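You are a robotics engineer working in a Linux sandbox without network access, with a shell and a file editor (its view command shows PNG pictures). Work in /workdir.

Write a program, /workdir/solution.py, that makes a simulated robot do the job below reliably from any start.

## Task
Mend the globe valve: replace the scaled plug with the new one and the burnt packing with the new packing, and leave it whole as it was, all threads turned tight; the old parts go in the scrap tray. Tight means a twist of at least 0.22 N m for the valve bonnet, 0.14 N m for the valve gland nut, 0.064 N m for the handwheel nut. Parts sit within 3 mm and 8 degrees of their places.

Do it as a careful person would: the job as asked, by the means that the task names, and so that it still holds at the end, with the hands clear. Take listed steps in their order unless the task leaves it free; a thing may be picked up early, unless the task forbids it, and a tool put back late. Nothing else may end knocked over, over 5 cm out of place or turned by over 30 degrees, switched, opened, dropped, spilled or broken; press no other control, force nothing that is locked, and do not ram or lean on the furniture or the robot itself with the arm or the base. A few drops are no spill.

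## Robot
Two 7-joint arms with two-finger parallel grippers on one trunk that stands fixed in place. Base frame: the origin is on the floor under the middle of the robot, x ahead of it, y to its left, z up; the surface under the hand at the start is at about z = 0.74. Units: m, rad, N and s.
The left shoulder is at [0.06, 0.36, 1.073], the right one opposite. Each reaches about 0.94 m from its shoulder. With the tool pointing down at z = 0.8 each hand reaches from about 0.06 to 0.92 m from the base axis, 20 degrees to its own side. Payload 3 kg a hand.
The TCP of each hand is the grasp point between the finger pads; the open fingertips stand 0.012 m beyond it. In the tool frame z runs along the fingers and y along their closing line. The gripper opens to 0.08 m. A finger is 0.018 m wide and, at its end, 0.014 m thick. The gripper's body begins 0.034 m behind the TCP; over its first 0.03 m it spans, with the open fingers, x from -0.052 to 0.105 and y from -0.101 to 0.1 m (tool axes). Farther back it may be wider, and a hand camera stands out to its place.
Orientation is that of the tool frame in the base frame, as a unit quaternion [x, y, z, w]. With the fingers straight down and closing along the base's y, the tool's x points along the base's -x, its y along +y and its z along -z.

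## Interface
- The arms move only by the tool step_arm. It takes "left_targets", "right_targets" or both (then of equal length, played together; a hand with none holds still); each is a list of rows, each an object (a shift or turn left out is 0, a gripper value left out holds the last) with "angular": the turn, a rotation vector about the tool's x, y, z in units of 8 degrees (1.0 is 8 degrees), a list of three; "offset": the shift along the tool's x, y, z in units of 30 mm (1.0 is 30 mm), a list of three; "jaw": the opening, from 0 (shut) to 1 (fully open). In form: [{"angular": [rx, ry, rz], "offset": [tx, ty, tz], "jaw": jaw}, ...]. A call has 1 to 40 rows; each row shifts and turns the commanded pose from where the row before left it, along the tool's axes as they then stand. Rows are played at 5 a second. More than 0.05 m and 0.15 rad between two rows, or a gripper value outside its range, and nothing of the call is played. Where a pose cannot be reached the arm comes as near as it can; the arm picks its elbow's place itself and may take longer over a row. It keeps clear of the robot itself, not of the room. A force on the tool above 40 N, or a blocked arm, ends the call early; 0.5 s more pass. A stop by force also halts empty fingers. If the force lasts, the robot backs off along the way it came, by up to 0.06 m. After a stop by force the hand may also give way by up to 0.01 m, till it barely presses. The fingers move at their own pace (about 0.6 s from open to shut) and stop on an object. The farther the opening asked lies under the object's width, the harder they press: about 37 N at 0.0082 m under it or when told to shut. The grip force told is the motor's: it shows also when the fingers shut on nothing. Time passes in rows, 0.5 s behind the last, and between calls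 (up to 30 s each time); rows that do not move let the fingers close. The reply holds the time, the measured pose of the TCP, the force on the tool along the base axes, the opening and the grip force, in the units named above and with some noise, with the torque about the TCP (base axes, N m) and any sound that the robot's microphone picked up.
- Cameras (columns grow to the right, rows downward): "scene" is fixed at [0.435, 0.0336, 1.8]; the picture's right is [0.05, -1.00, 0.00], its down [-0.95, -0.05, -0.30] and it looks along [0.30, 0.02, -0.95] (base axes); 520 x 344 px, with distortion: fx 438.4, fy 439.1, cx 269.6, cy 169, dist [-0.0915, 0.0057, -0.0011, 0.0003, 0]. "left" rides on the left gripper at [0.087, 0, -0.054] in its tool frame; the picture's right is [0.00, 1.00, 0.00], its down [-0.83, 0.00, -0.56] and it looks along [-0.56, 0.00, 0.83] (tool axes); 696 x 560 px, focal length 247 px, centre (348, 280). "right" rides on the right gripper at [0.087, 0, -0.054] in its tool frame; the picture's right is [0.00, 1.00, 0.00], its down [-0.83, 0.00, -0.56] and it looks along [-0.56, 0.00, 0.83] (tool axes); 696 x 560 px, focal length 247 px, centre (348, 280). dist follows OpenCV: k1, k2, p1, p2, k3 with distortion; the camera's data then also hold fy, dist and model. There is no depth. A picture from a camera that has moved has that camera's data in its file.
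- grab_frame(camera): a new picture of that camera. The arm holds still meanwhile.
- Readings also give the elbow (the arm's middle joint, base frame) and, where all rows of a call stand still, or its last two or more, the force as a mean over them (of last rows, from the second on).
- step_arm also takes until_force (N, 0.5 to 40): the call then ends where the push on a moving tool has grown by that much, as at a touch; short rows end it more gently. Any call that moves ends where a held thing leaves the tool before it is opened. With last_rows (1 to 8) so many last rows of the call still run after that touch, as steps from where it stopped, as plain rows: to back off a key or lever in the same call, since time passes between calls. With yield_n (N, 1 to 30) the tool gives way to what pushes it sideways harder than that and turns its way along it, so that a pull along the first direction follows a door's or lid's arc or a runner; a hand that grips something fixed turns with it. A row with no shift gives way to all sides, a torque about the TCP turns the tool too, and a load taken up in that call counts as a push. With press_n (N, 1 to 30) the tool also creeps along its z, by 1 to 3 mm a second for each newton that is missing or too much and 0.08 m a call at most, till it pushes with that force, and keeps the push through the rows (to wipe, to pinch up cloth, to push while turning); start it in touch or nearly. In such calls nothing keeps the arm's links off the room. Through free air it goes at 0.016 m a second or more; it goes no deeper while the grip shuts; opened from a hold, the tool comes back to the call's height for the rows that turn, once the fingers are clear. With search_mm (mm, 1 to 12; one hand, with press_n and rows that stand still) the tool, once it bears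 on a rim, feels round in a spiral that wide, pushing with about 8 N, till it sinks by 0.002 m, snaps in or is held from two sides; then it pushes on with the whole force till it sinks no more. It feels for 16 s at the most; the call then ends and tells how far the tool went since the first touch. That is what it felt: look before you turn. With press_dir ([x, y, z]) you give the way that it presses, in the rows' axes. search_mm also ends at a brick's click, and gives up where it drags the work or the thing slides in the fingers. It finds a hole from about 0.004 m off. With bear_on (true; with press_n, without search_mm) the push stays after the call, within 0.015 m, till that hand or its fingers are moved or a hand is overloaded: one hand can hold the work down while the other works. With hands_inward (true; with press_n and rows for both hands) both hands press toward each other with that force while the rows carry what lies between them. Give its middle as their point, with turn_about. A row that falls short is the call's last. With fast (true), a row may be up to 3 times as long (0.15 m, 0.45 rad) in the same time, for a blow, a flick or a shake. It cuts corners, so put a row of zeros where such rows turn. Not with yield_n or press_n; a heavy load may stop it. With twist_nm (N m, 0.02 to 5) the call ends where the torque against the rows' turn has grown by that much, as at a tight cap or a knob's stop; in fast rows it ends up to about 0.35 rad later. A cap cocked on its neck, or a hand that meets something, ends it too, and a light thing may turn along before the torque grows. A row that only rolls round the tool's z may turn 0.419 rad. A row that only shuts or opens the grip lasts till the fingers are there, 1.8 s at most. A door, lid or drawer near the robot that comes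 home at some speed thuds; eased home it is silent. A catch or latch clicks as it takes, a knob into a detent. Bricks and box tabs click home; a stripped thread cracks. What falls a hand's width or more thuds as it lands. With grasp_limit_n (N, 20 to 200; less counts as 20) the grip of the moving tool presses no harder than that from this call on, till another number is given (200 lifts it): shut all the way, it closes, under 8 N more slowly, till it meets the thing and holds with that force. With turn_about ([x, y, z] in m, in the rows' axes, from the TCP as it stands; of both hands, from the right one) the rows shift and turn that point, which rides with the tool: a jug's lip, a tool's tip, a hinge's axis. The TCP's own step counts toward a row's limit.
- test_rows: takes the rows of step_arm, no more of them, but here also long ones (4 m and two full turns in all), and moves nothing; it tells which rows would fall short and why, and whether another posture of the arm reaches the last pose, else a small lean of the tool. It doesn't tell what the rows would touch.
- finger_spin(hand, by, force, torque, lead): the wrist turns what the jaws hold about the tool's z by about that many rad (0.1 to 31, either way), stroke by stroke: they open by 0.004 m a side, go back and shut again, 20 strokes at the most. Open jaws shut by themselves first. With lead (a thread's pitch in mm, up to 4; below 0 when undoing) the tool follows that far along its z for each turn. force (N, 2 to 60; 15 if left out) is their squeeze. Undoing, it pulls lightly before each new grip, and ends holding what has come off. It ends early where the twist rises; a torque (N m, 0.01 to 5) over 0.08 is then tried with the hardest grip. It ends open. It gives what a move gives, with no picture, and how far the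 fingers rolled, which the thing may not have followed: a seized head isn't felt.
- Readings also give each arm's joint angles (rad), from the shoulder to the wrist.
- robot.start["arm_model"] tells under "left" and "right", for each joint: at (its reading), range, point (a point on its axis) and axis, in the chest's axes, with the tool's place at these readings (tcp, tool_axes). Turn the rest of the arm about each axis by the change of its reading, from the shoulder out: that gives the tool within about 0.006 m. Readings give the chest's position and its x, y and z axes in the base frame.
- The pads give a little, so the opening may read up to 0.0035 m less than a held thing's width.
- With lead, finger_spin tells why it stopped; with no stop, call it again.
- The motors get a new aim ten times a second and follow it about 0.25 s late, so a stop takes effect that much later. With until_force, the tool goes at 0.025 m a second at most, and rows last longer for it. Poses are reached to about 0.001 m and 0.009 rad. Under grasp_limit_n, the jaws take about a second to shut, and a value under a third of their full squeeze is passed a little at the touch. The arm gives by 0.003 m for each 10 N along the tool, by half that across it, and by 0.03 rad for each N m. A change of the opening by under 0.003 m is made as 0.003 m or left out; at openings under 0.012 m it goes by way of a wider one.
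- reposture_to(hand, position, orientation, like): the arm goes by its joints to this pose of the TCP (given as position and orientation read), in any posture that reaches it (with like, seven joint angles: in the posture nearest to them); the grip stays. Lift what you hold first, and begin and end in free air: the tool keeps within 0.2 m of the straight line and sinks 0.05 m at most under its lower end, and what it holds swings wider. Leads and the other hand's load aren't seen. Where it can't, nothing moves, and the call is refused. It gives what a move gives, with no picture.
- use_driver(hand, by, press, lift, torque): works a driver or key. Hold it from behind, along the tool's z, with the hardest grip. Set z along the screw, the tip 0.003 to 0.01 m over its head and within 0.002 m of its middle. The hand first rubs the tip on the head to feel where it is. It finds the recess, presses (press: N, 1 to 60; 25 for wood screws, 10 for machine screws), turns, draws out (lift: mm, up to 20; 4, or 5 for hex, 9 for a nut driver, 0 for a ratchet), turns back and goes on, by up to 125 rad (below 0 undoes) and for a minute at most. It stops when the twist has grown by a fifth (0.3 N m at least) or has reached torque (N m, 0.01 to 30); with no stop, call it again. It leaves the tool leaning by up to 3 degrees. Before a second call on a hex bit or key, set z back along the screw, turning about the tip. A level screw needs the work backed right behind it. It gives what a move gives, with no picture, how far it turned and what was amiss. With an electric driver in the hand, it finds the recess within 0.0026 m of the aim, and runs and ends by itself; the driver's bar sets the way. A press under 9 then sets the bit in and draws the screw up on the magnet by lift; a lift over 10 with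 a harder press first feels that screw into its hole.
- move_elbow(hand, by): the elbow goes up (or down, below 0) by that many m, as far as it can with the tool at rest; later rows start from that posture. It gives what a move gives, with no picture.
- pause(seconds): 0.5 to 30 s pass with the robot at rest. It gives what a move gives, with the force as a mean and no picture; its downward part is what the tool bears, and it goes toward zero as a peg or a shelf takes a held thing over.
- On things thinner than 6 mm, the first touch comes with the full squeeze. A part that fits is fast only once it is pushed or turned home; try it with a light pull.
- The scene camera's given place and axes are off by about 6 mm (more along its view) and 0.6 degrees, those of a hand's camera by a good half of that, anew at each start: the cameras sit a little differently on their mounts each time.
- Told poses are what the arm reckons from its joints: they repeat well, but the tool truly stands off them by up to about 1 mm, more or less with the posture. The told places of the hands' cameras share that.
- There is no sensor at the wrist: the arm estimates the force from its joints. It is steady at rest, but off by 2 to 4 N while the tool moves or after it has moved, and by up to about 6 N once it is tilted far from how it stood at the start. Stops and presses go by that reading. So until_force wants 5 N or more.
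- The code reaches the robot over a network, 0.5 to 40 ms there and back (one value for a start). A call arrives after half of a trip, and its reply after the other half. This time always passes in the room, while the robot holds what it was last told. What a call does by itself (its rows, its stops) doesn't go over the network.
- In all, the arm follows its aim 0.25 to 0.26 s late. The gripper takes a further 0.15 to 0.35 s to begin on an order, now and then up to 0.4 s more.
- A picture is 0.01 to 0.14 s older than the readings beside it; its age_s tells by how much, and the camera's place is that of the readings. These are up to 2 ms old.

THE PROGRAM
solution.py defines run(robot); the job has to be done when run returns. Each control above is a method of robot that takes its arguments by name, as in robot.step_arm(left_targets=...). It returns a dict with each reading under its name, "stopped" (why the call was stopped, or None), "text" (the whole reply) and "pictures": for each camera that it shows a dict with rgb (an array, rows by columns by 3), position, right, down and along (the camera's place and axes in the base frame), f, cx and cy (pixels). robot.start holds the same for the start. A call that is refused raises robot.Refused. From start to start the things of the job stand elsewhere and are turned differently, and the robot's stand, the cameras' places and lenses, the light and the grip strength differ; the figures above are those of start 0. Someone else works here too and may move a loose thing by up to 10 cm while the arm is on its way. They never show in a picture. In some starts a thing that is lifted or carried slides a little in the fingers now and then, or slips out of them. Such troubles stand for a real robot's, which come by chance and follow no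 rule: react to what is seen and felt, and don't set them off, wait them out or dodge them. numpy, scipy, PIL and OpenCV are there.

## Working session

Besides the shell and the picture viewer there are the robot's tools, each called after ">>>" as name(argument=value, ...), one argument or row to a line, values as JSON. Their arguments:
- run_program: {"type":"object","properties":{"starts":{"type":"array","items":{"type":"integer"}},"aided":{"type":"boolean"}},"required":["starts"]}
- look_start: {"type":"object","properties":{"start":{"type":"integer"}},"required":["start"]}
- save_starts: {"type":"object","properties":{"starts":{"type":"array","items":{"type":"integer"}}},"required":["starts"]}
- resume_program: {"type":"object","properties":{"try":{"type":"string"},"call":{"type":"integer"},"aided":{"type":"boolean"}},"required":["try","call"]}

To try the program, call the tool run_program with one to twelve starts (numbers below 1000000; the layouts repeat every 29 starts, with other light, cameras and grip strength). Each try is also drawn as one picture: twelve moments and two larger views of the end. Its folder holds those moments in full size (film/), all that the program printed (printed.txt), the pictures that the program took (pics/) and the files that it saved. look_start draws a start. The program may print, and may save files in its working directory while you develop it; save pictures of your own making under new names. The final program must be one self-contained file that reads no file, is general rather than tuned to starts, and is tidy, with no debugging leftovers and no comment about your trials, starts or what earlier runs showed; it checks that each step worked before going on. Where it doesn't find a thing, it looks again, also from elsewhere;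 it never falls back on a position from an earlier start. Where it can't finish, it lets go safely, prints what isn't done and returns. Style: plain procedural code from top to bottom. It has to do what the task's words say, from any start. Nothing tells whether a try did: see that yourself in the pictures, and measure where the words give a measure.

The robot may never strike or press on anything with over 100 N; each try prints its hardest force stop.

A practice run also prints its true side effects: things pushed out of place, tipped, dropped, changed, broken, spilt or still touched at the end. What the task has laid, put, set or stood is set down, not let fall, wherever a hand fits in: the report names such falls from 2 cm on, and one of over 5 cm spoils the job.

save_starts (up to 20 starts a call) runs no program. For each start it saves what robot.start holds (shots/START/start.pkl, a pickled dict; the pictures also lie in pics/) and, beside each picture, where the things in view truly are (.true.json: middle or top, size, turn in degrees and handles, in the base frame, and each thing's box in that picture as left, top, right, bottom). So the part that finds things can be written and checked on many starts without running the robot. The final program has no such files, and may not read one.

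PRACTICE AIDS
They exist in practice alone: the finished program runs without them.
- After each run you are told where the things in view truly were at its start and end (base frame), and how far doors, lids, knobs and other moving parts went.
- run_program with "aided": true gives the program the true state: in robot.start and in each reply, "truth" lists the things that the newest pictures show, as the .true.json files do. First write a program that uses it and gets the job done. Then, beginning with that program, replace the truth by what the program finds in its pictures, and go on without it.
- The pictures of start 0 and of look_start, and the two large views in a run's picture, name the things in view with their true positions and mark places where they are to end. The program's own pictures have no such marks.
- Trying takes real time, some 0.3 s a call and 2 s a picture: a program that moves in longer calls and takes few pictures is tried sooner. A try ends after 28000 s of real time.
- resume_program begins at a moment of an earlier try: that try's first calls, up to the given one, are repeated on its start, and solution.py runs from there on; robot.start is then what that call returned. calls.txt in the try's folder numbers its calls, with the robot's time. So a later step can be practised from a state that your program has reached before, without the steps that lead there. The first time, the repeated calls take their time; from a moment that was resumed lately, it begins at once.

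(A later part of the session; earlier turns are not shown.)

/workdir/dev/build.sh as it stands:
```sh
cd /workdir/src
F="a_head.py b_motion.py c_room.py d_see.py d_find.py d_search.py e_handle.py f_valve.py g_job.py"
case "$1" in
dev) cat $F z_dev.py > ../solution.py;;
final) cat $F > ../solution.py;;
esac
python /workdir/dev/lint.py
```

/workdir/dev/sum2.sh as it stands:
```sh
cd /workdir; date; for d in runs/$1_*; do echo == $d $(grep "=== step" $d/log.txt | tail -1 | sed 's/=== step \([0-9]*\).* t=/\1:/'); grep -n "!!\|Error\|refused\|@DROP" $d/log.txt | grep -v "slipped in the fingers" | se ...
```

```bash
cd /workdir; sed -n 1028,1150p runs/040_start47/log.txt | cut -c1-230
```

```text
=== step 15 tighten the gland nut and, through it, the bonnet call=903 t=1183
> fetch gland t=1183
 > pick_up right gland 0.35304378003908776 0.0 0 t=1183
   #906 [1188] r step n=4  p=[ 0.6028 -0.161   0.9711] yaw=20 t=0 d=[ 0.2 -1.   1.1] F=[0.1, -2.5, 0.8] Mz=0.07 w=0.0431 q3=0.1 q7=0.0
   #907 [1189] r step n=3  p=[ 0.6021 -0.1601  0.8231] yaw=20 t=0 d=[-0.5 -0.1  0.1] F=[1.5, -1.3, 1.1] Mz=0.15 w=0.0431 q3=0.1 q7=0.1
   #909 pic right
@L gland True [0.67, 0.93] err=[-1.2 -0.2  0. ] tilt=0/0 0.74
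   #910 [1191] r step n=1  p=[ 0.6029 -0.1608  0.798 ] yaw=20 t=0 d=[ 0.1 -0.6 -0. ] F=[-0.4, -3.1, -0.8] Mz=0.11 w=0.0431 q3=0.1 q7=0.1
   #911 [1193] r step n=7 {'until_force': 6} p=[ 0.6029 -0.1605  0.7735] yaw=20 t=0 d=[ 0.1 -0.3  0.5] F=[0.8, -2.5, 3.3] Mz=0.24 w=0.0431 q3=0.1 q7=0.1
   #912 [1195] r step n=1  p=[ 0.6029 -0.1604  0.7735] yaw=20 t=0 d=[ 0.1 -0.2  0.5] F=[0.4, -2.4, 3.4] Mz=0.23 w=0.0295 q3=0.1 q7=0.1
   #913 [1196] r step n=1  p=[ 0.6022 -0.1601  0.8034] yaw=20 t=0 d=[-0.6  0.1  0.4] F=[0.1, -0.9, 2.5] Mz=0.08 w=0.0 q3=0.1 q7=0.1
        | stopped in row 1 (right hand): the held thing left the tool; the commanded pose is now the measured one
  < Setback pick_up the gland slipped in the fingers
 < Setback fetch the gland slipped in the fingers
!! Setback while trying to tighten the gland nut and, through it, the bonnet: the gland slipped in the fingers.
> make_safe t=1196
  #914 [1197] r step n=1  p=[ 0.6023 -0.1601  0.8033] yaw=20 t=0 d=[ 0.1  0.  -0.1] F=[0.2, -1.1, 2.5] Mz=0.08 w=0.0139 q3=0.1 q7=0.1
  #915 [1198] r step n=3  p=[ 0.6022 -0.1605  0.9696] yaw=20 t=0 d=[ 0.  -0.4 -0.4] F=[-0.5, -2.2, 1.1] Mz=0.03 w=0.0139 q3=0.1 q7=0.0
 > release_wheel t=1198
> search gland t=1198
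 > inspect gland t=1198
   #917 [1199] r step n=1  p=[ 0.5831 -0.1671  0.9702] yaw=20 t=0 d=[-0.3 -0.1  0.2] F=[0.6, -1.4, 1.3] Mz=0.01 w=0.08 q3=0.1 q7=0.0
   #918 [1200] r step n=3  p=[ 0.5838 -0.1664  0.8202] yaw=20 t=0 d=[0.4 0.6 0.2] F=[-1.7, -1.2, 2.8] Mz=0.11 w=0.08 q3=0.1 q7=0.1
   #920 pic right
@L gland True [0.68, 0.91] err=[-1.3  0.1  0. ] tilt=0/0 0.74
> fetch gland t=1202
 > pick_up right gland 0.3473070280576591 0.0 0 t=1202
   #922 [1206] r step n=3  p=[ 0.5831 -0.1672  0.97  ] yaw=20 t=0 d=[-0.3 -0.2  0. ] F=[0.3, 0.8, 2.7] Mz=0.06 w=0.08 q3=0.1 q7=0.0
   #924 [1207] r step n=1  p=[ 0.6015 -0.1638  0.9698] yaw=20 t=0 d=[-0.2  0.1 -0.2] F=[-1.5, -0.6, 1.9] Mz=0.14 w=0.0431 q3=0.1 q7=0.0
   #925 [1208] r step n=3  p=[ 0.6017 -0.1645  0.8235] yaw=20 t=0 d=[-0.  -0.6  0.5] F=[0.6, -4.3, 2.9] Mz=0.11 w=0.0431 q3=0.1 q7=0.1
   #927 pic right
@L gland True [0.68, 0.93] err=[-0.3 -0.7  0. ] tilt=0/0 0.74
  < Setback pick_up the gland has moved
 < Setback fetch the gland has moved
!! Setback while trying to tighten the gland nut and, through it, the bonnet: the gland has moved.
> make_safe t=1209
  #928 [1212] r step n=3  p=[ 0.6012 -0.164   0.9703] yaw=20 t=0 d=[-0.5 -0.1  0.3] F=[0.1, -2.1, 2.3] Mz=-0.02 w=0.0431 q3=0.1 q7=0.0
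 > release_wheel t=1212
> fetch gland t=1212
 > pick_up right gland 0.4259911932803979 0.0 0 t=1212
   #931 [1216] r step n=1  p=[ 0.6033 -0.1144  0.9697] yaw=24 t=0 d=[ 0.6 -0.7 -0.3] F=[-0.1, -1.4, 0.0] Mz=0.12 w=0.0431 q3=0.2 q7=0.0
   #932 [1217] r step n=3  p=[ 0.6027 -0.1128  0.8233] yaw=24 t=0 d=[0.  0.9 0.3] F=[0.0, -1.7, 2.7] Mz=-0.02 w=0.0431 q3=0.1 q7=0.1
   #934 pic right
@L gland True [0.66, 0.93] err=[-0.5 -0.1  0. ] tilt=0/0 0.74
   #935 [1219] r step n=1  p=[ 0.6029 -0.1135  0.7983] yaw=24 t=0 d=[ 0.4 -0.4  0.3] F=[-2.3, -1.4, 2.0] Mz=0.06 w=0.0431 q3=0.1 q7=0.1
   #936 [1221] r step n=7 {'until_force': 6} p=[ 0.6027 -0.1133  0.773 ] yaw=24 t=0 d=[ 0.2 -0.2 -0. ] F=[0.7, -1.8, 2.1] Mz=0.23 w=0.0431 q3=0.1 q7=0.1
   #937 [1223] r step n=1  p=[ 0.6027 -0.1133  0.773 ] yaw=24 t=0 d=[ 0.2 -0.2 -0. ] F=[0.3, -2.1, 2.6] Mz=0.23 w=0.0295 q3=0.1 q7=0.1
   #938 [1224] r step n=1  p=[ 0.602  -0.1136  0.8031] yaw=24 t=0 d=[-0.5 -0.5  0.1] F=[-0.3, -2.1, 0.7] Mz=-0.04 w=0.0195 q3=0.1 q7=0.1
        | stopped in row 1 (right hand): the held thing left the tool; the commanded pose is now the measured one
  < Setback pick_up the gland slipped in the fingers
 < Setback fetch the gland slipped in the fingers
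!! Setback while trying to tighten the gland nut and, through it, the bonnet: the gland slipped in the fingers.
> make_safe t=1224
  #939 [1225] r step n=3  p=[ 0.602  -0.1137  0.9705] yaw=24 t=0 d=[ 0.  -0.1  0.5] F=[-2.0, -0.6, 1.9] Mz=0.04 w=0.0 q3=0.2 q7=0.0
 > release_wheel t=1225
> search gland t=1225
 > inspect gland t=1225
   #941 [1226] r step n=1  p=[ 0.5832 -0.1221  0.9698] yaw=24 t=0 d=[-0.6 -0.2 -0.2] F=[1.4, -0.4, 2.7] Mz=0.01 w=0.0797 q3=0.2 q7=0.0
   #942 [1227] r step n=3  p=[ 0.584  -0.1215  0.8204] yaw=24 t=0 d=[0.2 0.4 0.4] F=[-0.5, -2.0, 2.9] Mz=0.07 w=0.0797 q3=0.1 q7=0.1
   #944 pic right
@L gland True [0.68, 0.93] err=[-0.8  0.2  0. ] tilt=0/0 0.74
> fetch gland t=1228
 > pick_up right gland 0.4327722696976428 0.0 0 t=1228
   #946 [1233] r step n=3  p=[ 0.5834 -0.1217  0.9694] yaw=24 t=0 d=[-0.4  0.2 -0.6] F=[0.0, 0.7, 0.9] Mz=0.05 w=0.0797 q3=0.2 q7=0.0
   #948 [1234] r step n=1  p=[ 0.595  -0.1134  0.9697] yaw=25 t=0 d=[-0.2 -0.6 -0.3] F=[-0.7, -1.0, 0.1] Mz=0.07 w=0.0428 q3=0.2 q7=0.0
   #949 [1235] r step n=3  p=[ 0.5952 -0.113   0.8232] yaw=25 t=0 d=[ 0.  -0.2  0.2] F=[0.7, -1.5, 1.2] Mz=-0.01 w=0.0428 q3=0.1 q7=0.1
   #951 pic right
@L gland True [0.67, 0.93] err=[-0.6  0.4  0. ] tilt=0/0 0.74
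   #952 [1237] r step n=1  p=[ 0.5956 -0.1132  0.7979] yaw=25 t=0 d=[ 0.2 -0.6 -0.1] F=[-0.2, -2.3, 2.9] Mz=0.15 w=0.0428 q3=0.1 q7=0.1
   #953 [1239] r step n=7 {'until_force': 6} p=[ 0.5957 -0.113   0.7728] yaw=25 t=0 d=[ 0.3 -0.4 -0.2] F=[-0.4, -2.3, 1.8] Mz=0.15 w=0.0428 q3=0.1 q7=0.1
   #954 [1241] r step n=1  p=[ 0.5957 -0.113   0.7729] yaw=25 t=0 d=[ 0.3 -0.4 -0.1] F=[-0.5, -2.3, 1.8] Mz=0.15 w=0.0295 q3=0.1 q7=0.1
   #955 [1242] r step n=1  p=[ 0.5954 -0.1127  0.8032] yaw=25 t=0 d=[ 0.  -0.1  0.2] F=[-0.7, -0.9, -1.7] Mz=-0.03 w=0.0295 q3=0.1 q7=0.1
> lower_onto right 0.1232 0.1755 3.467464307374583 t=1242
  #956 [1243] r step n=4  p=[ 0.5948 -0.112   0.9217] yaw=25 t=0 d=[ -0.6   0.6 -48.3] F=[0.3, -3.1, 1.9] Mz=0.1 w=0.0 q3=0.2 q7=0.1
       | stopped in row 3 (right hand): the held thing left the tool; the commanded pose is now the measured one
 < Setback lower_onto the gland slipped in the fingers
!! Setback while trying to tighten the gland nut and, through it, the bonnet: the gland slipped in the fingers.
> make_safe t=1243
  #957 [1244] r step n=1  p=[ 0.5951 -0.1121  0.9216] yaw=25 t=0 d=[ 0.3 -0.1 -0.1] F=[0.1, -2.7, 2.5] Mz=0.16 w=0.0139 q3=0.2 q7=0.1
  #958 [1245] r step n=1  p=[ 0.5949 -0.1121  0.9702] yaw=25 t=0 d=[ 0.1 -0.1  0.2] F=[1.0, -0.3, 2.4] Mz=0.07 w=0.0139 q3=0.2 q7=0.0
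 > release_wheel t=1245
> search gland t=1245
 > inspect gland t=1245
   #960 [1246] r step n=1  p=[ 0.5767 -0.1211  0.9705] yaw=25 t=0 d=[ 0.  -0.7  0.5] F=[-0.8, -0.5, 0.5] Mz=-0.01 w=0.0797 q3=0.2 q7=0.0
   #961 [1247] r step n=3  p=[ 0.5776 -0.1203  0.8213] yaw=25 t=0 d=[0.9 0.1 1.3] F=[0.9, -1.9, 1.7] Mz=0.09 w=0.0797 q3=0.1 q7=0.1
   #963 pic right
@L gland True [0.81, 0.91] err=[ 27.4 -48.9 -30. ] tilt=180/0 0.74
> fetch gland t=1248
 > pick_up right gland 0.3380986582270684 0.0 0 t=1248
   #965 [1254] r step n=3  p=[ 0.5768 -0.1206  0.9692] yaw=25 t=0 d=[ 0.1 -0.2 -0.8] F=[1.2, -2.9, 1.6] Mz=0.02 w=0.0797 q3=0.2 q7=0.0
   #967 [1255] r step n=2  p=[ 0.6237 -0.1621  0.9698] yaw=19 t=0 d=[ 0.3 -0.2 -0.2] F=[-0.7, 0.0, 0.3] Mz=-0.03 w=0.0428 q3=0.1 q7=0.0
   #968 [1256] r step n=3  p=[ 0.6234 -0.1614  0.8102] yaw=19 t=0 d=[-0.   0.5  0.2] F=[1.7, 0.0, 2.5] Mz=0.02 w=0.0428 q3=0.1 q7=0.1
   #970 pic right
@L gland True [0.79, 0.91] err=[ 27.2 -48.9 -30. ] tilt=180/0 0.74
   #971 [1258] r step n=1  p=[ 0.6234 -0.1625  0.7857] yaw=19 t=0 d=[ 0.2 -0.6  0.7] F=[1.1, -2.9, 3.0] Mz=0.17 w=0.0428 q3=0.1 q7=0.1
   #972 [1260] r step n=7 {'until_force': 6} p=[ 0.6232 -0.1623  0.7599] yaw=19 t=0 d=[ 0.  -0.4 -0.1] F=[1.7, -1.0, 2.2] Mz=0.29 w=0.0428 q3=0.1 q7=0.1
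   #973 [1261] r step n=1  p=[ 0.6232 -0.1623  0.76  ] yaw=19 t=0 d=[ 0.  -0.4 -0. ] F=[0.9, -0.7, 1.2] Mz=0.19 w=0.0298 q3=0.1 q7=0.1
   #974 [1262] r step n=1  p=[ 0.6232 -0.1625  0.789 ] yaw=19 t=0 d=[ 0.  -0.6 -1. ] F=[2.4, -2.6, -0.9] Mz=0.07 w=0.0298 q3=0.1 q7=0.1
 > set_down right t=1262
   #976 pic right
@g gland [ -0.1  -0.  -12. ] err=[-0.6 -0.2 -0.2] tilt=180/180
@G gland [ -0.1  -0.  -12. ] 179.8 err=[-0.6 -0.2 -0.2] tilt=180/180
  < Setback set_down there is no way to set the gland down
 < Setback fetch there is no way to set the gland down
!! Setback while trying to tighten the gland nut and, through it, the bonnet: there is no way to set the gland down.
> make_safe t=1263
  #977 [1265] r step n=4  p=[ 0.6223 -0.1618  0.9701] yaw=19 t=0 d=[-0.9  0.1  0.1] F=[-0.7, -0.5, 0.6] Mz=-0.03 w=0.0298 q3=0.1 q7=0.0
 > release_wheel t=1265
 > set_down right t=1265
   #979 pic right
@g gland [ -0.1  -0.  -12. ] err=[-1.3 -0.9 -0.1] tilt=180/180
@G gland [ -0.1  -0.  -12. ] 179.8 err=[-1.3 -0.9 -0.1] tilt=180/180
  < Setback set_down there is no way to set the gland down
 < Setback make_safe there is no way to set the gland down
!! Setback while trying to tighten the gland nut and, through it, the bonnet: there is no way to set the gland down.
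> make_safe t=1266
 > release_wheel t=1266
 > set_down right t=1266
   #981 pic right
@g gland [ -0.1  -0.  -12. ] err=[-1.3 -0.8 -0.1] tilt=180/180
@G gland [ -0.1  -0.  -12. ] 179.8 err=[-1.3 -0.8 -0.1] tilt=180/180
  < Setback set_down there is no way to set the gland down
 < Setback make_safe there is no way to set the gland down
```

```bash
cd /workdir; cp -r src src_040; sh dev/sum2.sh 040 1100
```

```text
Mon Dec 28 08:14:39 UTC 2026
== runs/040_start47 15:1183
88:@nut | 333:@spindle | 493: the right arm did not get through: stopped in row 1 (right hand): the | (+2) 539: the fingers shut to 36.3 mm, which is not the spindle. | 561: something is in the way of the fingers at the spindle. | 579: the fingers shut to 16.1 mm, which is not the spindle. | 631:@spindle | 768: the spindle does not come to stand. | 817: the left arm did not get through: stopped in row 4 (left hand): the f | 878: something is in the way of the fingers at the new packing. | (+1) 913:@new packing | 994: the follower has moved. | 1062: the gland has moved. | 1132: there is no way to set the gland down. | (+7) 1197:NOT DONE | 1206:!! Setback while drawing back: there is no way to set the gland down. | 
== runs/040_start48 18:927
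127:@washer | 202:@gland | 372:@old plug | 433:@spindle | 520:@follower | 706:@wheel | 742:@washer | 795: the washer is not on the valve. | 871:!! The washer is nowhere to be seen. | 874: the washer has not been found. | 949:!! The washer is nowhere to be seen. | 952: the washer has not been found. | 1029:!! The washer is nowhere to be seen. | 1032: the washer has not been found. | 1033:NOT DONE | 
== runs/040_start49 20:1173
123:@washer | 159:@wheel | 313:@old packing | 347:@spindle | 502:@new packing | 591: the fingers shut to 0.0 mm, which is not the follower. | 820:@nut | 911:!! The valve is mended. | 
== runs/040_start50 15:872
200:@gland | 303:@old packing | 450:@spindle | 484: something is in the way of the fingers at the new packing. | 501:@new packing | 563:@follower | 655: the follower has swung in the fingers. | 743:@gland | 823: the gland does not get tight. | (+10) 1234:NOT DONE | 
== runs/040_start51 20:1203
190:@gland | 249:@follower | 358:@old packing | 420:@spindle | 531: the new packing has moved. | 684: the gland does not get tight. | 862:!! The valve is mended. | 
== runs/040_start52 20:1299
90:@nut | 155:@wheel | 353:@old packing | 469:@spindle | 649: the spindle does not come to stand. | 697:@new packing | 898:@washer | 995:!! The valve is mended. | 
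== runs/040_start53 15:877
92:@nut | 199:@gland | 224:@follower | 404:@old plug | 520:@spindle | 555:@new packing | 644: the right arm did not get through: out of reach. | 742: there is no way to set the gland down. | 744:@gland | 811: there is no way to set the gland down. | (+8) 885:NOT DONE | 894:!! Setback while drawing back: there is no way to set the gland down. | 
== runs/040_start54 13:590
131:@washer | 305:@old packing | 476:@new packing | 611: the new packing is not where it was. | (+1) 889:!! The new packing is nowhere to be seen. | 892: the new packing has not been found. | 973: the right arm did not get through: out of reach. | 978: the new packing has not been found. | 1068: the new packing is not where it was. | (+3) 1470: the new packing has moved. | 1484: the new packing is not where it was. | 1485:NOT DONE | 
== runs/040_start55 17:1018
103:@nut | 136:@washer | 228:@gland | 372:@old packing | 424:@old plug | 605:@gland | 626: the right arm did not get through: stopped in row 1 (right hand): the | 667: the gland does not get tight. | 721:@wheel | 838: the wheel does not go onto the valve. | (+10) 1589:NOT DONE | 
== runs/040_start56 12:618
88:@nut | 155:@wheel | 298:@old packing | 359:@spindle | 501: the spindle is not where it was. | (+1) 580: the fingers shut to 0.0 mm, which is not the spindle. | 636: the right arm did not get through: stopped in row 1 (right hand): the | 652: the fingers shut to 0.0 mm, which is not the spindle. | (+2) 839: the spindle is not where it was. | 866: the fingers shut to 0.0 mm, which is not the spindle. | (+1) 894:NOT DONE | 
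== runs/040_start57 20:2219
92:@nut | 302:@old packing | 361:@spindle | 553:@gland | 604: the gland does not get tight. | (+2) 744:@wheel | 866: the wheel does not go onto the valve. | (+5) 1326:@washer | 1361:@nut | 1459:!! The valve is mended. | 
== runs/040_start58 12:724
190:@gland | 327:@old packing | 359:@spindle | 505:@new plug | 613: something is in the way of the fingers at the spindle. | (+8) 751: the fingers shut to 5.6 mm, which is not the spindle. | 773: something is in the way of the fingers at the spindle. | 791: the fingers shut to 0.0 mm, which is not the spindle. | 792:NOT DONE | 
```

```bash
cd /workdir; grep -h "@L spindle" runs/04*/log.txt runs/039*/log.txt runs/038*/log.txt | grep -v "tilt=0/0" | cut -c1-110 | awk '{print}' | head -60; cat dev/t13.py dev/at.py
```

```text
@L spindle True [0.25, 0.44] err=[ 3.1 -1.6  4.3] tilt=98/102 0.74
@L spindle True [0.56, 0.56] err=[ 3.8 -1.4  1.5] tilt=104/102 0.74
@L spindle True [0.4, 0.56] err=[ 4.4 -2.   1.5] tilt=103/102 0.74
@L spindle True [0.56, 0.57] err=[ 4.8 -2.5  3.1] tilt=102/102 0.74
@L spindle True [0.41, 0.49] err=[ 6.4 -0.5  3.7] tilt=101/102 0.74
@L spindle True [0.35, 0.59] err=[ 6.6 -1.4  2.1] tilt=103/102 0.74
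@L spindle True [0.31, 0.55] err=[ 0.4 -0.7  1. ] tilt=104/102 0.74
@L spindle True [0.34, 0.57] err=[ 0.5 -2.8  1. ] tilt=104/102 0.74
@L spindle True [0.28, 0.28] err=[-1.1  4.3  4.1] tilt=98/102 0.74
@L spindle True [0.27, 0.6] err=[5.4 8.2 2.4] tilt=103/101 0.74
@L spindle True [0.51, 0.52] err=[4.2 6.3 4.7] tilt=99/101 0.74
@L spindle True [0.49, 0.54] err=[6.  0.7 2. ] tilt=104/102 0.74
@L spindle True [0.55, 0.56] err=[6.7 0.8 2.6] tilt=103/102 0.74
@L spindle True [0.53, 0.55] err=[3.  0.2 1. ] tilt=104/102 0.74
@L spindle True [0.57, 0.57] err=[ 3.5 -0.1  1. ] tilt=104/102 0.74
@L spindle True [0.53, 0.53] err=[0.  0.6 1.2] tilt=104/103 0.74
@L spindle True [0.43, 0.43] err=[-0.8  0.5  3.7] tilt=99/103 0.74
@L spindle True [0.47, 0.48] err=[-3.9  0.7 -0. ] tilt=104/103 0.74
@L spindle True [0.44, 0.44] err=[-5.6  0.7  2.8] tilt=99/103 0.74
@L spindle True [0.47, 0.47] err=[-6.6  1.1 -0. ] tilt=104/103 0.74
@L spindle True [0.41, 0.41] err=[-7.7  1.   2. ] tilt=100/103 0.74
@L spindle True [0.2, 0.46] err=[-12.7   1.6  -0.8] tilt=104/101 0.74
@L spindle True [0.41, 0.41] err=[-11.8   2.5  -1. ] tilt=104/101 0.74
@L spindle True [0.48, 0.48] err=[-13.4   2.8  -1. ] tilt=104/101 0.74
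@L spindle True [0.37, 0.44] err=[-13.5   3.   -0.9] tilt=104/101 0.74
@L spindle True [0.23, 0.47] err=[-16.2   1.   -2. ] tilt=104/100 0.74
@L spindle True [0.31, 0.31] err=[-17.8   1.    0.9] tilt=99/100 0.74
@L spindle True [0.25, 0.54] err=[-7.2 -1.1  3.6] tilt=97/101 0.74
@L spindle True [0.34, 0.58] err=[-7.  -0.1 -0. ] tilt=104/101 0.74
@L spindle True [0.55, 0.55] err=[-9.   1.5 -0. ] tilt=104/100 0.74
@L spindle True [0.45, 0.58] err=[-8.7  1.5  0. ] tilt=104/100 0.74
@L spindle True [0.47, 0.54] err=[-9.   1.5  0.1] tilt=104/100 0.74
@L spindle True [0.41, 0.44] err=[-9.7  1.2  2.9] tilt=99/100 0.74
@L spindle True [0.54, 0.54] err=[-10.    1.8  -1. ] tilt=104/100 0.74
@L spindle True [0.46, 0.58] err=[-10.2   1.5  -1. ] tilt=104/100 0.74
@L spindle True [0.48, 0.48] err=[-14.9   1.8  -1.8] tilt=104/101 0.74
@L spindle True [0.33, 0.4] err=[-16.1   1.6   1.1] tilt=98/101 0.74
@L spindle False [0.22, 0.22]
@L spindle True [0.52, 0.52] err=[-1.3  7.1 -0. ] tilt=104/104 0.74
@L spindle False [0.14, 0.15]
@L spindle True [0.52, 0.52] err=[-1.1  6.8 -0. ] tilt=104/104 0.74
@L spindle False [0.16, 0.18]
@L spindle True [0.24, 0.54] err=[-1.3  7.  -0. ] tilt=104/104 0.74
@L spindle True [0.18, 0.23] err=[2.2 9.9 6.5] tilt=92/104 0.74
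@L spindle True [0.4, 0.46] err=[-2.6  6.5 -0. ] tilt=104/102 0.74
@L spindle True [0.22, 0.23] err=[-1.7 11.1  9. ] tilt=88/102 0.74
@L spindle True [0.4, 0.51] err=[-1.5  7.1  0. ] tilt=104/103 0.74
@L spindle True [0.2, 0.24] err=[2.3 9.8 6.7] tilt=92/103 0.74
@L spindle True [0.51, 0.51] err=[-0.9  8.4  0. ] tilt=104/102 0.74
@L spindle True [0.24, 0.24] err=[-1.1 11.7  7.4] tilt=91/102 0.74
@L spindle True [0.26, 0.26] err=[0.2 7.5 8.8] tilt=89/103 0.74
@L spindle True [0.35, 0.35] err=[-2.9  7.1  1.8] tilt=101/103 0.74
@L spindle True [0.25, 0.5] err=[-1.1  6.7 -0. ] tilt=104/103 0.74
@L spindle True [0.23, 0.23] err=[ 0.1 10.6  8.1] tilt=90/103 0.74
@L spindle False [0.23, 0.23]
@L spindle True [0.24, 0.42] err=[-3.2  8.9  1.6] tilt=101/104 0.74
@L spindle True [0.19, 0.23] err=[174.6  27.5  26.7] tilt=89/104 0.758
@L spindle True [0.16, 0.22] err=[-0.4 10.5  7.7] tilt=90/104 0.74
@L spindle True [0.47, 0.47] err=[-1.7  7.5  0.2] tilt=103/103 0.74
@L spindle False [0.16, 0.17]
# t13.py name run:n,n  : see_loose again on stored pictures, drawn
import sys; sys.path.insert(0,'/workdir/dev')
import vl, cv2, numpy as np
G=vl.solution(); ims=[];lab=[]; name=sys.argv[1]
for a in sys.argv[2:]:
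    run,ns=a.split(':')
    for n in ns.split(','):
        d,v=vl.get(G,run,int(n)); vl.bare(G,run); t=d['known'][vl.NAMES[name]]; c=np.array(t['centre'])
        seen=[]; r0=G['refine']
        def rf(*a):
            r=r0(*a); seen.append((round(float(r[0]),2),int(np.degrees(r[2])),int(np.degrees(r[3])%360))); return r
        G['refine']=rf
        s=G['see_loose'](v,name,c); G['refine']=r0
        print(run,n,round(float(s),2),sorted(seen)[::-1][:5],'true',t['tilt'],t['yaw'], s and 1000*(G['middle_of'](name,G['loose'][name]['foot'],G['loose'][name]['axes'])-c))
        u,w=G['project'](v,c).clip(0,[695,559]).astype(int); r=int(0.8*G['PARTS'][name]['wide' if G['PARTS'][name]['tall']<0.03 else 'tall']*v['focal']/np.linalg.norm(v['eye']-c))+6
        P=[np.array([[u,w]])]
        if s:
            p=G['loose'][name]; P=[G['project'](v,G['part_outline'](v,name,p['foot'],p['axes'])@p['axes'].T+p['foot'])]
        im=vl.draw(v,P,[max(u-r,0),max(w-r,0),u+r,w+r],sc=130/r); ims.append(im); lab.append(run[9:]+':'+n)
vl.sheet(ims,min(6,len(ims)),labels=lab)
# at.py half name run:n ...   crops round the true place of a part
import sys; sys.path.insert(0,'/workdir/dev')
import vl, cv2, numpy as np
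G=vl.solution(); ims=[];lab=[]; r=int(sys.argv[1]); name=sys.argv[2]
for a in sys.argv[3:]:
    run,ns=a.split(':')
    for n in ns.split(','):
        d,v=vl.get(G,run,int(n)); u,w=G['project'](v,np.array(d['known'][vl.NAMES[name]]['centre'])).clip(0,[695,559]).astype(int)
        im=cv2.copyMakeBorder(v['rgb'],r,r,r,r,0)[w:w+2*r,u:u+2*r]
        ims.append(cv2.resize(im,(260,260),interpolation=cv2.INTER_CUBIC)[::-1,::-1].copy()); lab.append(run[9:]+':'+n)
vl.sheet(ims,min(6,len(ims)),labels=lab)
```

```bash
cd /workdir; for r in 040_start47 040_start52 040_start56 040_start58; do echo $r; grep -B1 "@L spindle" runs/$r/log.txt | grep -v "^--" | paste - - | grep -v "tilt=0/0" | sed 's/ *#\([0-9]*\) pic [a-z]*/\1/; s/@L spindle//' | awk '{printf "%s ", $1} END {print ""}'; done; cat dev/vl.py; sh dev/build.sh dev
```

```text
040_start47
322 384 467 475 483 491 502 509 518 529 536 552 562 580 587 604 611 627 634 650 657 673 680 697 704 721 728 
040_start52
504 511 528 535 552 559 575 582 599 606 
040_start56
330 396 461 470 480 489 499 513 523 536 546 560 570 580 593 655 665 678 741 750 760 773 783 792 802 815 825 
040_start58
334 397 552 561 570 579 588 600 609 618 627 636 646 653 662 
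import pickle, glob, cv2, numpy as np
def load(f):
    d = pickle.load(open(f + '.pkl', 'rb')); d['pic']['rgb'] = cv2.imread(f + '.png')[..., ::-1].copy(); d['file'] = f
    return d
def pics(run): return [f[:-4] for f in sorted(glob.glob(f'/workdir/runs/{run}/p*.pkl'))]
def meta(f): return pickle.load(open(f + '.pkl', 'rb'))
import builtins, sys
def solution(extra=('d_see.py','d_find.py')):
    G = {}
    for f in ('a_head.py', 'b_motion.py', 'c_room.py') + tuple(extra):
        exec(compile(open('/workdir/src/' + f).read(), f, 'exec'), G)
    np.set_printoptions(precision=2, suppress=True, linewidth=200)
    return G
def draw(view, pixels_list, box=None, sc=4, rgb=None):
    im = view['rgb'] if rgb is None else rgb
    allp = np.vstack([p.reshape(-1, 2) for p in pixels_list])
    if box is None:
        lo = np.maximum(allp.min(0) - 10, 0).astype(int); hi = np.minimum(allp.max(0) + 10, [695, 559]).astype(int)
    else: lo, hi = np.array(box[:2]), np.array(box[2:])
    c = cv2.resize(np.ascontiguousarray(im[lo[1]:hi[1], lo[0]:hi[0]]), None, fx=sc, fy=sc, interpolation=cv2.INTER_CUBIC)
    for P, col in zip(pixels_list, [(0, 255, 0), (255, 0, 255), (0, 255, 255)]):
        for u in (P.mean(1) if P.ndim == 3 else P):
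            q = (u - lo + 0.5) * sc - 0.5; cv2.circle(c, (int(q[0] * 16), int(q[1] * 16)), 12, col, -1, cv2.LINE_AA, 4)
    return c[::-1, ::-1].copy()
def sheet(ims, cols, f='/workdir/pics/m.png', labels=None):
    h = max(i.shape[0] for i in ims); w = max(i.shape[1] for i in ims)
    W = np.zeros((h * ((len(ims) + cols - 1) // cols), w * cols, 3), np.uint8)
    for k, i in enumerate(ims):
        W[h * (k // cols):, w * (k % cols):][:i.shape[0], :i.shape[1]] = i
        if labels: cv2.putText(W, labels[k], (w * (k % cols) + 3, h * (k // cols) + 14), 0, 0.45, (255, 255, 0))
    cv2.imwrite(f, W[..., ::-1])
from scipy.spatial.transform import Rotation
MP = np.array([0.0868, 0, -0.0534]); MA = np.array([[0, -0.8269, -0.5623], [1, 0, 0], [0, -0.5623, 0.8269]]); MA /= np.linalg.norm(MA, axis=0)
def stage(G, d):
    """makes the solution's functions see this stored picture"""
    h = d['hand']; pic = d['pic']; st = dict(d['state'])
    if not d.get('settled'):
        R = np.array([pic['right'], pic['down'], pic['along']]).T @ MA.T
        st[h + '_position'] = pic['position'] - R @ MP; st[h + '_orientation'] = Rotation.from_matrix(R).as_quat()
    G['link'].update(readings=st, holding=d.get('holding'))
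    G['call'] = lambda c, **a: {'pictures': {h: pic}}
    for k in ('held', 'loose', 'fitted', 'scene'): G[k].clear(); G[k].update(pickle.loads(pickle.dumps(d[k])))
    if not d.get('settled') and 'wheel' in G['fitted']: G['fitted']['washer'] = 0.165
    return h
def get(G, run, n):
    d = load(f'/workdir/runs/{run}/p{n:04d}' if isinstance(n, int) else n); h = stage(G, d)
    G['cameras'].update(d['cameras']); G['lost'].clear(); G['lost'].update(d['lost']); G['link']['shoulder'] = d['shoulder']
    v = G['look'](h); v['rgb'] = d['pic']['rgb']; return d, v
def views(G, run, want=lambda d: True):
    G['cameras'].clear()
    for f in pics(run):
        m = meta(f)
        if m['hand'] not in G['cameras']:
            h = stage(G, load(f)); assert G['calibrate'](h), f
        if want(m):
            d = load(f); h = stage(G, d); v = G['look'](h); v['rgb'] = d['pic']['rgb']; yield d, v
RUNS = ['030_start1','030_start3','031_start0','031_start5','031_start9','031_start14','031_start18','031_start23']
NAMES = {'nut': 'handwheel nut', 'wheel': 'red handwheel', 'gland': 'valve gland nut', 'follower': 'gland follower', 'old packing': 'burnt packing', 'washer': 'wheel washer',
         'new packing': 'new packing', 'bonnet': 'valve bonnet', 'spindle': 'valve spindle', 'old plug': 'scaled plug', 'new plug': 'new plug'}
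def bare(G, run):
    import os
    G['scene']['bare'] = pickle.load(open(f'/workdir/runs/{run}/state2.pkl', 'rb'))['scene']['bare']
unused {'os', 'time'}
lines 1810 long []
```

```bash
cd /workdir; OMP_NUM_THREADS=1 python dev/t13.py spindle 040_start47:467,475,518,580,634,697 040_start52:504,511,552 040_start56:461,470,499,536,570,750 040_start58:552,561,646
```

```text
040_start47 467 0.56 [(0.56, 102, 175), (0.41, 98, 171), (0.4, 98, 171), (0.23, 92, 57), (0.22, 90, 60)] true 102 -97.0 [ 4.49 -1.95  1.44]
040_start47 475 0.57 [(0.57, 102, 176), (0.41, 98, 171), (0.4, 98, 172), (0.23, 90, 61), (0.22, 92, 57)] true 102 -98.0 [ 4.91 -2.37  2.95]
040_start47 518 0.28 [(0.28, 94, 180), (0.27, 98, 185), (0.27, 96, 165), (0.25, 96, 164), (0.17, 96, 175)] true 102 -96.0 [ 0.33 -5.48  6.24]
040_start47 580 0.55 [(0.55, 103, 174), (0.54, 103, 173), (0.53, 103, 174), (0.36, 75, 355), (0.33, 104, 341)] true 102 -102.0 [2.95 0.14 0.98]
040_start47 634 0.45 [(0.45, 99, 173), (0.44, 98, 174), (0.42, 103, 170), (0.41, 103, 170), (0.2, 86, 300)] true 103 -101.0 [-5.57  0.72  2.6 ]
040_start47 697 0.49 [(0.49, 103, 169), (0.39, 103, 173), (0.31, 73, 349), (0.24, 82, 356), (0.21, 95, 318)] true 101 -105.0 [-13.28   2.75  -1.04]
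040_start52 504 0.54 [(0.54, 97, 181), (0.54, 97, 181), (0.21, 87, 288), (0.18, 93, 298), (0.18, 90, 164)] true 101 -94.0 [-7.18 -1.13  3.58]
040_start52 511 0.58 [(0.58, 103, 182), (0.34, 88, 332), (0.32, 87, 30), (0.31, 89, 343), (0.31, 87, 30)] true 101 -94.0 [-7.13 -0.14  0.05]
040_start52 552 0.55 [(0.55, 103, 175), (0.54, 103, 174), (0.47, 103, 171), (0.22, 100, 191), (0.22, 90, 298)] true 100 -100.0 [-8.7   1.44 -0.02]
040_start56 461 0.0 [(0.15, 88, 88), (0.14, 88, 87), (0.08, 88, 104), (0.08, 84, 56), (0.07, 85, 283)] true 104 -3.0 0.0
040_start56 470 0.53 [(0.53, 103, 90), (0.26, 85, 108), (0.25, 82, 107), (0.23, 92, 88), (0.21, 78, 119)] true 104 -3.0 [-1.1   6.83 -0.03]
040_start56 499 0.21 [(0.21, 89, 91), (0.15, 87, 77), (0.14, 88, 87), (0.11, 86, 61), (0.1, 89, 62)] true 104 -3.0 [-0.57 10.97  7.87]
040_start56 536 0.51 [(0.51, 103, 91), (0.4, 101, 96), (0.4, 101, 96), (0.22, 80, 114), (0.19, 83, 96)] true 103 -9.0 [-1.43  7.01 -0.03]
040_start56 570 0.24 [(0.24, 90, 89), (0.24, 90, 89), (0.19, 91, 75), (0.19, 91, 75), (0.14, 85, 65)] true 102 -26.0 [-1.15 11.69  7.39]
040_start56 750 0.61 [(0.61, 102, 86), (0.46, 96, 90), (0.26, 93, 282), (0.21, 89, 300), (0.21, 89, 257)] true 104 -139.0 [0.23 6.16 0.39]
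040_start58 552 0.0 [(0.24, 87, 48), (0.17, 88, 59), (0.17, 86, 25), (0.16, 88, 69), (0.14, 91, 132)] true 100 -101.0 0.0
040_start58 561 0.28 [(0.29, 88, 176), (0.28, 98, 162), (0.27, 91, 47), (0.26, 90, 33), (0.15, 86, 60)] true 100 -101.0 [-9.73  4.96  1.77]
040_start58 646 0.6 [(0.6, 103, 171), (0.3, 85, 181), (0.25, 87, 94), (0.23, 86, 41), (0.22, 88, 90)] true 101 -98.0 [-10.27   0.73   0.14]
```

View /workdir/pics/m.png

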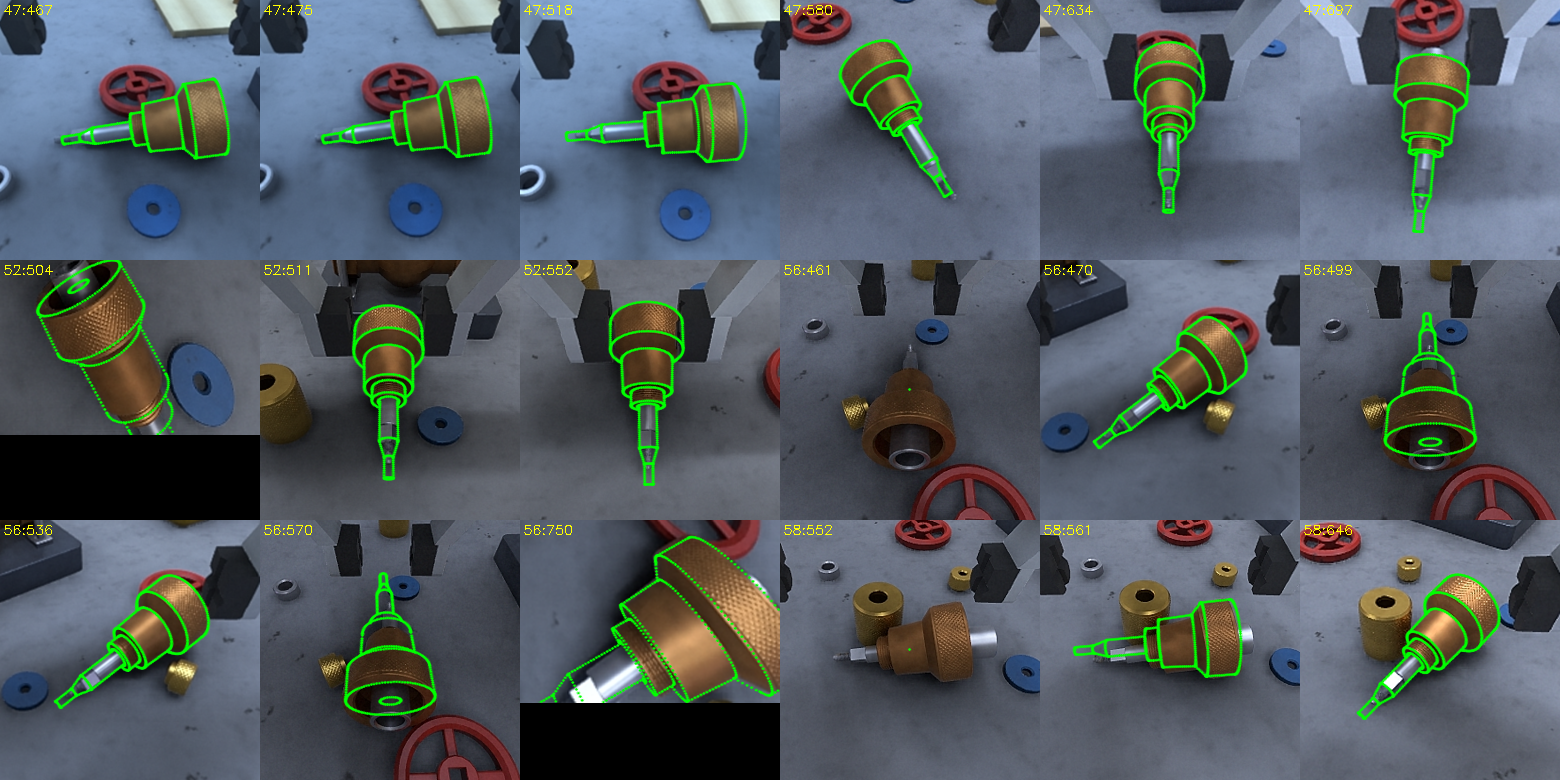

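```bash
cd /workdir; sed -n 585,864p runs/040_start47/log.txt | grep -n "@g\|@G\|@L\|pick_up\|set_down\|n=1 .*w=0.00\|n=1 .*w=0.01[01]\|!!\|until" | sed 's/^[0-9]*: *//; s/\(\.[0-9][0-9]\)[0-9]\{5,\}/\1/g; s/ d=\[[^]]*\]//; s/ Mz=[^ ]*//; s/q3=.*//' | cut -c1-150 | head -90
```

```text
@L spindle True [0.27, 0.6] err=[5.4 8.2 2.4] tilt=103/101 0.74
> pick_up right spindle 0.93 0.0 -0.005 t=698
@L spindle True [0.51, 0.52] err=[4.2 6.3 4.7] tilt=99/101 0.74
#538 [713] r step n=7 {'until_force': 6} p=[ 0.6202 -0.0956  0.7575] yaw=54 t=0 F=[1.6, -2.5, 2.2] w=0.0242 
#539 [714] r step n=1  p=[ 0.6202 -0.0955  0.7576] yaw=54 t=0 F=[1.1, -2.5, 2.5] w=0.0087 
#540 [715] r step n=1  p=[ 0.6195 -0.096   0.7867] yaw=54 t=0 F=[1.0, -2.3, -1.9] w=0.0087 
> set_down right t=715
@g spindle [-63.3   0.   -4.6] err=[4.2 5.8 5.1] tilt=99/100
@G spindle [-63.3   0.   -4.6] -98.4 err=[4.2 5.8 5.1] tilt=99/100
#548 [725] r step n=20 {'until_force': 6} p=[0.537  0.0081 0.767 ] yaw=7 t=8 F=[1.3, -0.8, -0.8] w=0.0087 
@L spindle True [0.49, 0.54] err=[6.  0.7 2. ] tilt=104/102 0.74
> pick_up left spindle 0.11 0.0 0 t=736
@L spindle True [0.55, 0.56] err=[6.7 0.8 2.6] tilt=103/102 0.74
#564 [747] l step n=7 {'until_force': 6} p=[0.5342 0.0088 0.754 ] yaw=7 t=0 F=[0.3, -0.7, 1.4] w=0.0248 
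#565 [748] l step n=1  p=[0.5342 0.0088 0.754 ] yaw=7 t=0 F=[-0.2, -0.4, 2.4] w=0.009 
#566 [749] l step n=1  p=[0.5337 0.0089 0.7834] yaw=7 t=0 F=[-0.9, -1.0, -3.3] w=0.009 
> set_down left t=749
@g spindle [-59.1  -0.   -9.7] err=[6.1 1.4 2.4] tilt=103/101
@G spindle [-59.1  -0.   -9.7] -102.7 err=[6.1 1.4 2.4] tilt=103/101
< Setback set_down the spindle slipped in the fingers
!! Setback while trying to fit the spindle and the bonnet: the spindle slipped in the fingers.
@L spindle True [0.53, 0.55] err=[3.  0.2 1. ] tilt=104/102 0.74
> pick_up left spindle -0.10 0.0 0 t=761
@L spindle True [0.57, 0.57] err=[ 3.5 -0.1  1. ] tilt=104/102 0.74
#589 [782] l step n=29 {'until_force': 6} p=[0.5014 0.0169 0.7523] yaw=-5 t=0 F=[-1.1, -1.0, 0.8] w=0.0239 
#591 [784] l step n=1  p=[0.5015 0.017  0.7534] yaw=-5 t=0 F=[-0.8, -1.8, 1.3] w=0.0087 
#592 [785] l step n=1  p=[0.5014 0.0171 0.7834] yaw=-5 t=0 F=[-0.6, -0.4, -3.0] w=0.0087 
> set_down left t=785
@g spindle [-59.5  -0.  -10.2] err=[ 3.8 -0.6  1.1] tilt=103/102
@G spindle [-59.5  -0.  -10.2] -103.5 err=[ 3.8 -0.6  1.1] tilt=103/102
#600 [795] l step n=20 {'until_force': 6} p=[0.5383 0.0111 0.7645] yaw=-5 t=13 F=[0.7, 0.0, -2.1] w=0.009 
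@L spindle True [0.53, 0.53] err=[0.  0.6 1.2] tilt=104/103 0.74
> pick_up left spindle -0.09 0.0 0 t=798
@L spindle True [0.43, 0.43] err=[-0.8  0.5  3.7] tilt=99/103 0.74
#613 [812] l step n=7 {'until_force': 6} p=[0.5283 0.0123 0.7575] yaw=-6 t=0 F=[-0.9, -1.5, 0.1] w=0.0229 
#614 [813] l step n=1  p=[0.5283 0.0121 0.7576] yaw=-6 t=0 F=[-0.5, -2.2, 0.1] w=0.0087 
#615 [814] l step n=1  p=[0.5276 0.0129 0.7874] yaw=-6 t=0 F=[-0.2, -1.1, -4.3] w=0.0087 
> set_down left t=814
@g spindle [-60.2   0.   -5.3] err=[-1.1  0.4  3.7] tilt=99/102
@G spindle [-60.2   0.   -5.3] -99.1 err=[-1.1  0.4  3.7] tilt=99/102
#621 [818] l step n=1  p=[0.5374 0.012  0.971 ] yaw=-5 t=9 F=[0.5, -0.5, -3.1] w=0.0087 
#623 [824] l step n=20 {'until_force': 6} p=[0.538  0.0117 0.7661] yaw=-5 t=9 F=[-0.4, -1.3, -1.1] w=0.0087 
@L spindle True [0.47, 0.48] err=[-3.9  0.7 -0. ] tilt=104/103 0.74
> pick_up left spindle -0.09 0.0 0 t=826
@L spindle True [0.44, 0.44] err=[-5.6  0.7  2.8] tilt=99/103 0.74
#636 [839] l step n=7 {'until_force': 6} p=[0.5294 0.0135 0.7573] yaw=-6 t=0 F=[0.0, -0.7, 1.1] w=0.0229 
#637 [840] l step n=1  p=[0.5295 0.0136 0.7573] yaw=-6 t=0 F=[0.4, -0.5, 1.0] w=0.0087 
#638 [842] l step n=1  p=[0.5298 0.0127 0.7876] yaw=-6 t=0 F=[0.9, 0.0, -3.4] w=0.0087 
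> set_down left t=842
@g spindle [-60.2   0.   -5.7] err=[-5.3  1.2  3.1] tilt=99/103
@G spindle [-60.2   0.   -5.7] -98.9 err=[-5.3  1.2  3.1] tilt=99/103
#644 [847] l step n=1  p=[0.5375 0.0121 0.9693] yaw=-5 t=9 F=[0.0, -1.8, -3.1] w=0.0087 
#646 [852] l step n=20 {'until_force': 6} p=[0.5385 0.0116 0.7665] yaw=-5 t=9 F=[0.8, 0.0, -1.5] w=0.0087 
@L spindle True [0.47, 0.47] err=[-6.6  1.1 -0. ] tilt=104/103 0.74
> pick_up left spindle -0.08 0.0 0 t=854
@L spindle True [0.41, 0.41] err=[-7.7  1.   2. ] tilt=100/103 0.74
#659 [868] l step n=7 {'until_force': 6} p=[0.5321 0.0122 0.756 ] yaw=-5 t=0 F=[-0.8, -0.5, 0.7] w=0.0226 
#660 [869] l step n=1  p=[0.5321 0.0121 0.756 ] yaw=-5 t=0 F=[-0.8, -0.7, 0.7] w=0.009 
#661 [870] l step n=1  p=[0.5325 0.0129 0.7856] yaw=-5 t=0 F=[0.1, -1.6, -3.9] w=0.009 
> set_down left t=870
@g spindle [-60.3  -0.   -7. ] err=[-8.1  1.4  4. ] tilt=100/98
@G spindle [-60.3  -0.   -7. ] -100.1 err=[-8.1  1.4  4. ] tilt=100/98
#667 [874] l step n=1  p=[0.5378 0.0118 0.9703] yaw=-5 t=10 F=[-0.1, -0.7, -3.3] w=0.009 
#669 [879] l step n=20 {'until_force': 6} p=[0.5372 0.0119 0.7728] yaw=-5 t=10 F=[0.1, -0.2, -2.1] w=0.0087 
@L spindle True [0.2, 0.46] err=[-12.7   1.6  -0.8] tilt=104/101 0.74
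> pick_up left spindle -0.08 0.0 0 t=881
@L spindle True [0.41, 0.41] err=[-11.8   2.5  -1. ] tilt=104/101 0.74
#682 [899] l step n=29 {'until_force': 6} p=[0.527  0.0147 0.752 ] yaw=-9 t=0 F=[0.0, 0.0, -0.2] w=0.0226 
#684 [901] l step n=1  p=[0.527  0.0147 0.7532] yaw=-9 t=0 F=[-0.1, -0.6, -0.8] w=0.0087 
#685 [901] l step n=1  p=[0.5263 0.0148 0.7831] yaw=-9 t=0 F=[0.3, -0.3, -3.2] w=0.0087 
> set_down left t=901
@g spindle [-58.8  -0.  -10.7] err=[-12.4   2.4   4.3] tilt=104/89
@G spindle [-58.8  -0.  -10.7] -103.8 err=[-12.4   2.4   4.3] tilt=104/89
#693 [910] l step n=20 {'until_force': 6} p=[0.5387 0.0115 0.7796] yaw=-5 t=14 F=[0.1, 0.1, -0.1] w=0.0087 
@L spindle True [0.48, 0.48] err=[-13.4   2.8  -1. ] tilt=104/101 0.74
!! Setback while trying to fit the spindle and the bonnet: the spindle does not come to stand.
> pick_up left spindle -0.17 0.0 0 t=918
@L spindle True [0.37, 0.44] err=[-13.5   3.   -0.9] tilt=104/101 0.74
#706 [931] l step n=29 {'until_force': 6} p=[0.5238 0.0175 0.7522] yaw=-10 t=0 F=[-0.8, 0.0, 1.1] w=0.0226 
#708 [933] l step n=1  p=[0.5238 0.0176 0.7531] yaw=-10 t=0 F=[-0.9, 0.0, 0.6] w=0.0087 
#709 [934] l step n=1  p=[0.5234 0.0188 0.783 ] yaw=-10 t=0 F=[0.1, -0.8, -1.6] w=0.0087 
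> set_down left t=934
@g spindle [-59.3   0.  -11.1] err=[-13.5   2.3  10.4] tilt=104/71
@G spindle [-59.3   0.  -11.1] -104.0 err=[-13.5   2.3  10.4] tilt=104/71
#717 [942] l step n=20 {'until_force': 6} p=[0.5379 0.0113 0.7828] yaw=-5 t=14 F=[-0.1, -0.9, -1.9] w=0.0087 
@L spindle True [0.23, 0.47] err=[-16.2   1.   -2. ] tilt=104/100 0.74
> pick_up left spindle -0.05 0.0 0 t=944
@L spindle True [0.31, 0.31] err=[-17.8   1.    0.9] tilt=99/100 0.74
#730 [959] l step n=7 {'until_force': 6} p=[0.5174 0.0105 0.7574] yaw=-3 t=0 F=[0.2, 0.1, 0.7] w=0.0226 
#731 [960] l step n=1  p=[0.5173 0.0104 0.7573] yaw=-3 t=0 F=[0.0, -0.3, 0.6] w=0.009 
```

```bash
cd /workdir; for n in gland nut washer wheel follower "new packing" "new plug" spindle; do echo "$n: $(grep -h "^@H $n" runs/03[5-9]*/log.txt runs/04*/log.txt | sed "s/@H $n //" | awk '{print $1}' | sort -g | uniq -c | awk '{printf "%s×%s ", $2, $1}')"; done; sed -n 795,872p runs/040_start48/log.txt | grep "@\|pic" | cut -c1-150 | paste -sd' ' | cut -c1-1800
```

```text
gland: None×20 -1.0×1 -0.5×9 -0.2×1 0.0×10 0.5×5 1.5×1 1.9×2 2.5×1 3.0×3 3.5×1 4.5×3 5.0×2 5.4×1 5.5×3 6.1×1 
nut: -1.5×1 -1.0×1 -0.5×2 0.0×8 0.5×6 1.0×7 1.2×2 1.5×1 5.5×1 
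washer: None×22 -1.0×4 -0.5×3 -0.2×2 0.0×13 0.5×8 1.0×1 1.2×1 
wheel: None×6 -1.0×1 -0.5×8 -0.2×3 0.0×9 0.5×8 1.0×1 1.2×1 1.5×2 
follower: None×2 -3.0×4 -1.5×1 -1.0×6 -0.9×1 -0.5×9 -0.2×1 0.0×14 0.5×4 1.9×2 28.0×1 
new packing: None×22 -3.0×2 -1.5×15 -1.0×8 -0.5×6 0.0×3 0.5×2 1.2×1 1.9×2 2.6×1 3.3×1 
new plug: None×8 -1.5×6 -1.0×14 -0.5×23 0.0×2 1.9×2 2.6×3 3.3×1 
spindle: None×16 -0.5×3 0.0×8 0.5×12 1.0×16 1.2×1 1.5×7 1.9×4 2.0×2 
   #690 pic right @V 0.67 [ 0.6329 -0.0692] [ 1.9 -5.2] @H washer None None None    #694 pic right @V 0.67 [ 0.6329 -0.0692] [ 1.9 -5.2] @H washer None None None    #698 pic right @V 0.65 [ 0.6329 -0.0692] [ 1.9 -5.2]    #712 pic left    #716 pic left    #720 pic left    #724 pic left    #731 pic right    #735 pic right @P washer [(0.37, 0.68, -0.06, 0)]     #739 pic right @L washer False [0.0]    #747 pic left    #754 pic left    #761 pic left    #765 pic left    #772 pic right    #776 pic right @P washer [(0.36, 0.68, -0.045, 0)]     #780 pic right @L washer False [0.0]
```

```bash
cd /workdir; grep "^@H gland\|^@H nut" runs/03[5-9]*/log.txt runs/04*/log.txt | grep -v "None None None" | awk '$3>1.9' | cut -c1-100; python dev/at.py 110 washer 040_start48:712,716,720,724,731,735,739,747,776,780
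```

```text
runs/035_start20/log.txt:@H gland 6.1 None 1.1
runs/035_start24/log.txt:@H gland 5.4 None 0.4
runs/036_start0/log.txt:@H nut 5.5 None 0.5
runs/036_start18/log.txt:@H gland 2.5 None 2.5
runs/038_start22/log.txt:@H gland 5.5 None 0.5
runs/038_start23/log.txt:@H gland 3.5 None -1.5
runs/038_start28/log.txt:@H gland 4.5 None -0.5
runs/038_start33/log.txt:@H gland 4.5 None -0.5
runs/038_start35/log.txt:@H gland 5.0 None 0.0
runs/040_start51/log.txt:@H gland 5.5 None 0.5
runs/040_start51/log.txt:@H gland 3.0 None 3.0
runs/040_start55/log.txt:@H gland 5.5 None 0.5
runs/040_start55/log.txt:@H gland 3.0 None 3.0
runs/040_start57/log.txt:@H gland 4.5 None -0.5
runs/040_start57/log.txt:@H gland 3.0 None 3.0
runs/040_start58/log.txt:@H gland 5.0 None 0.0
```

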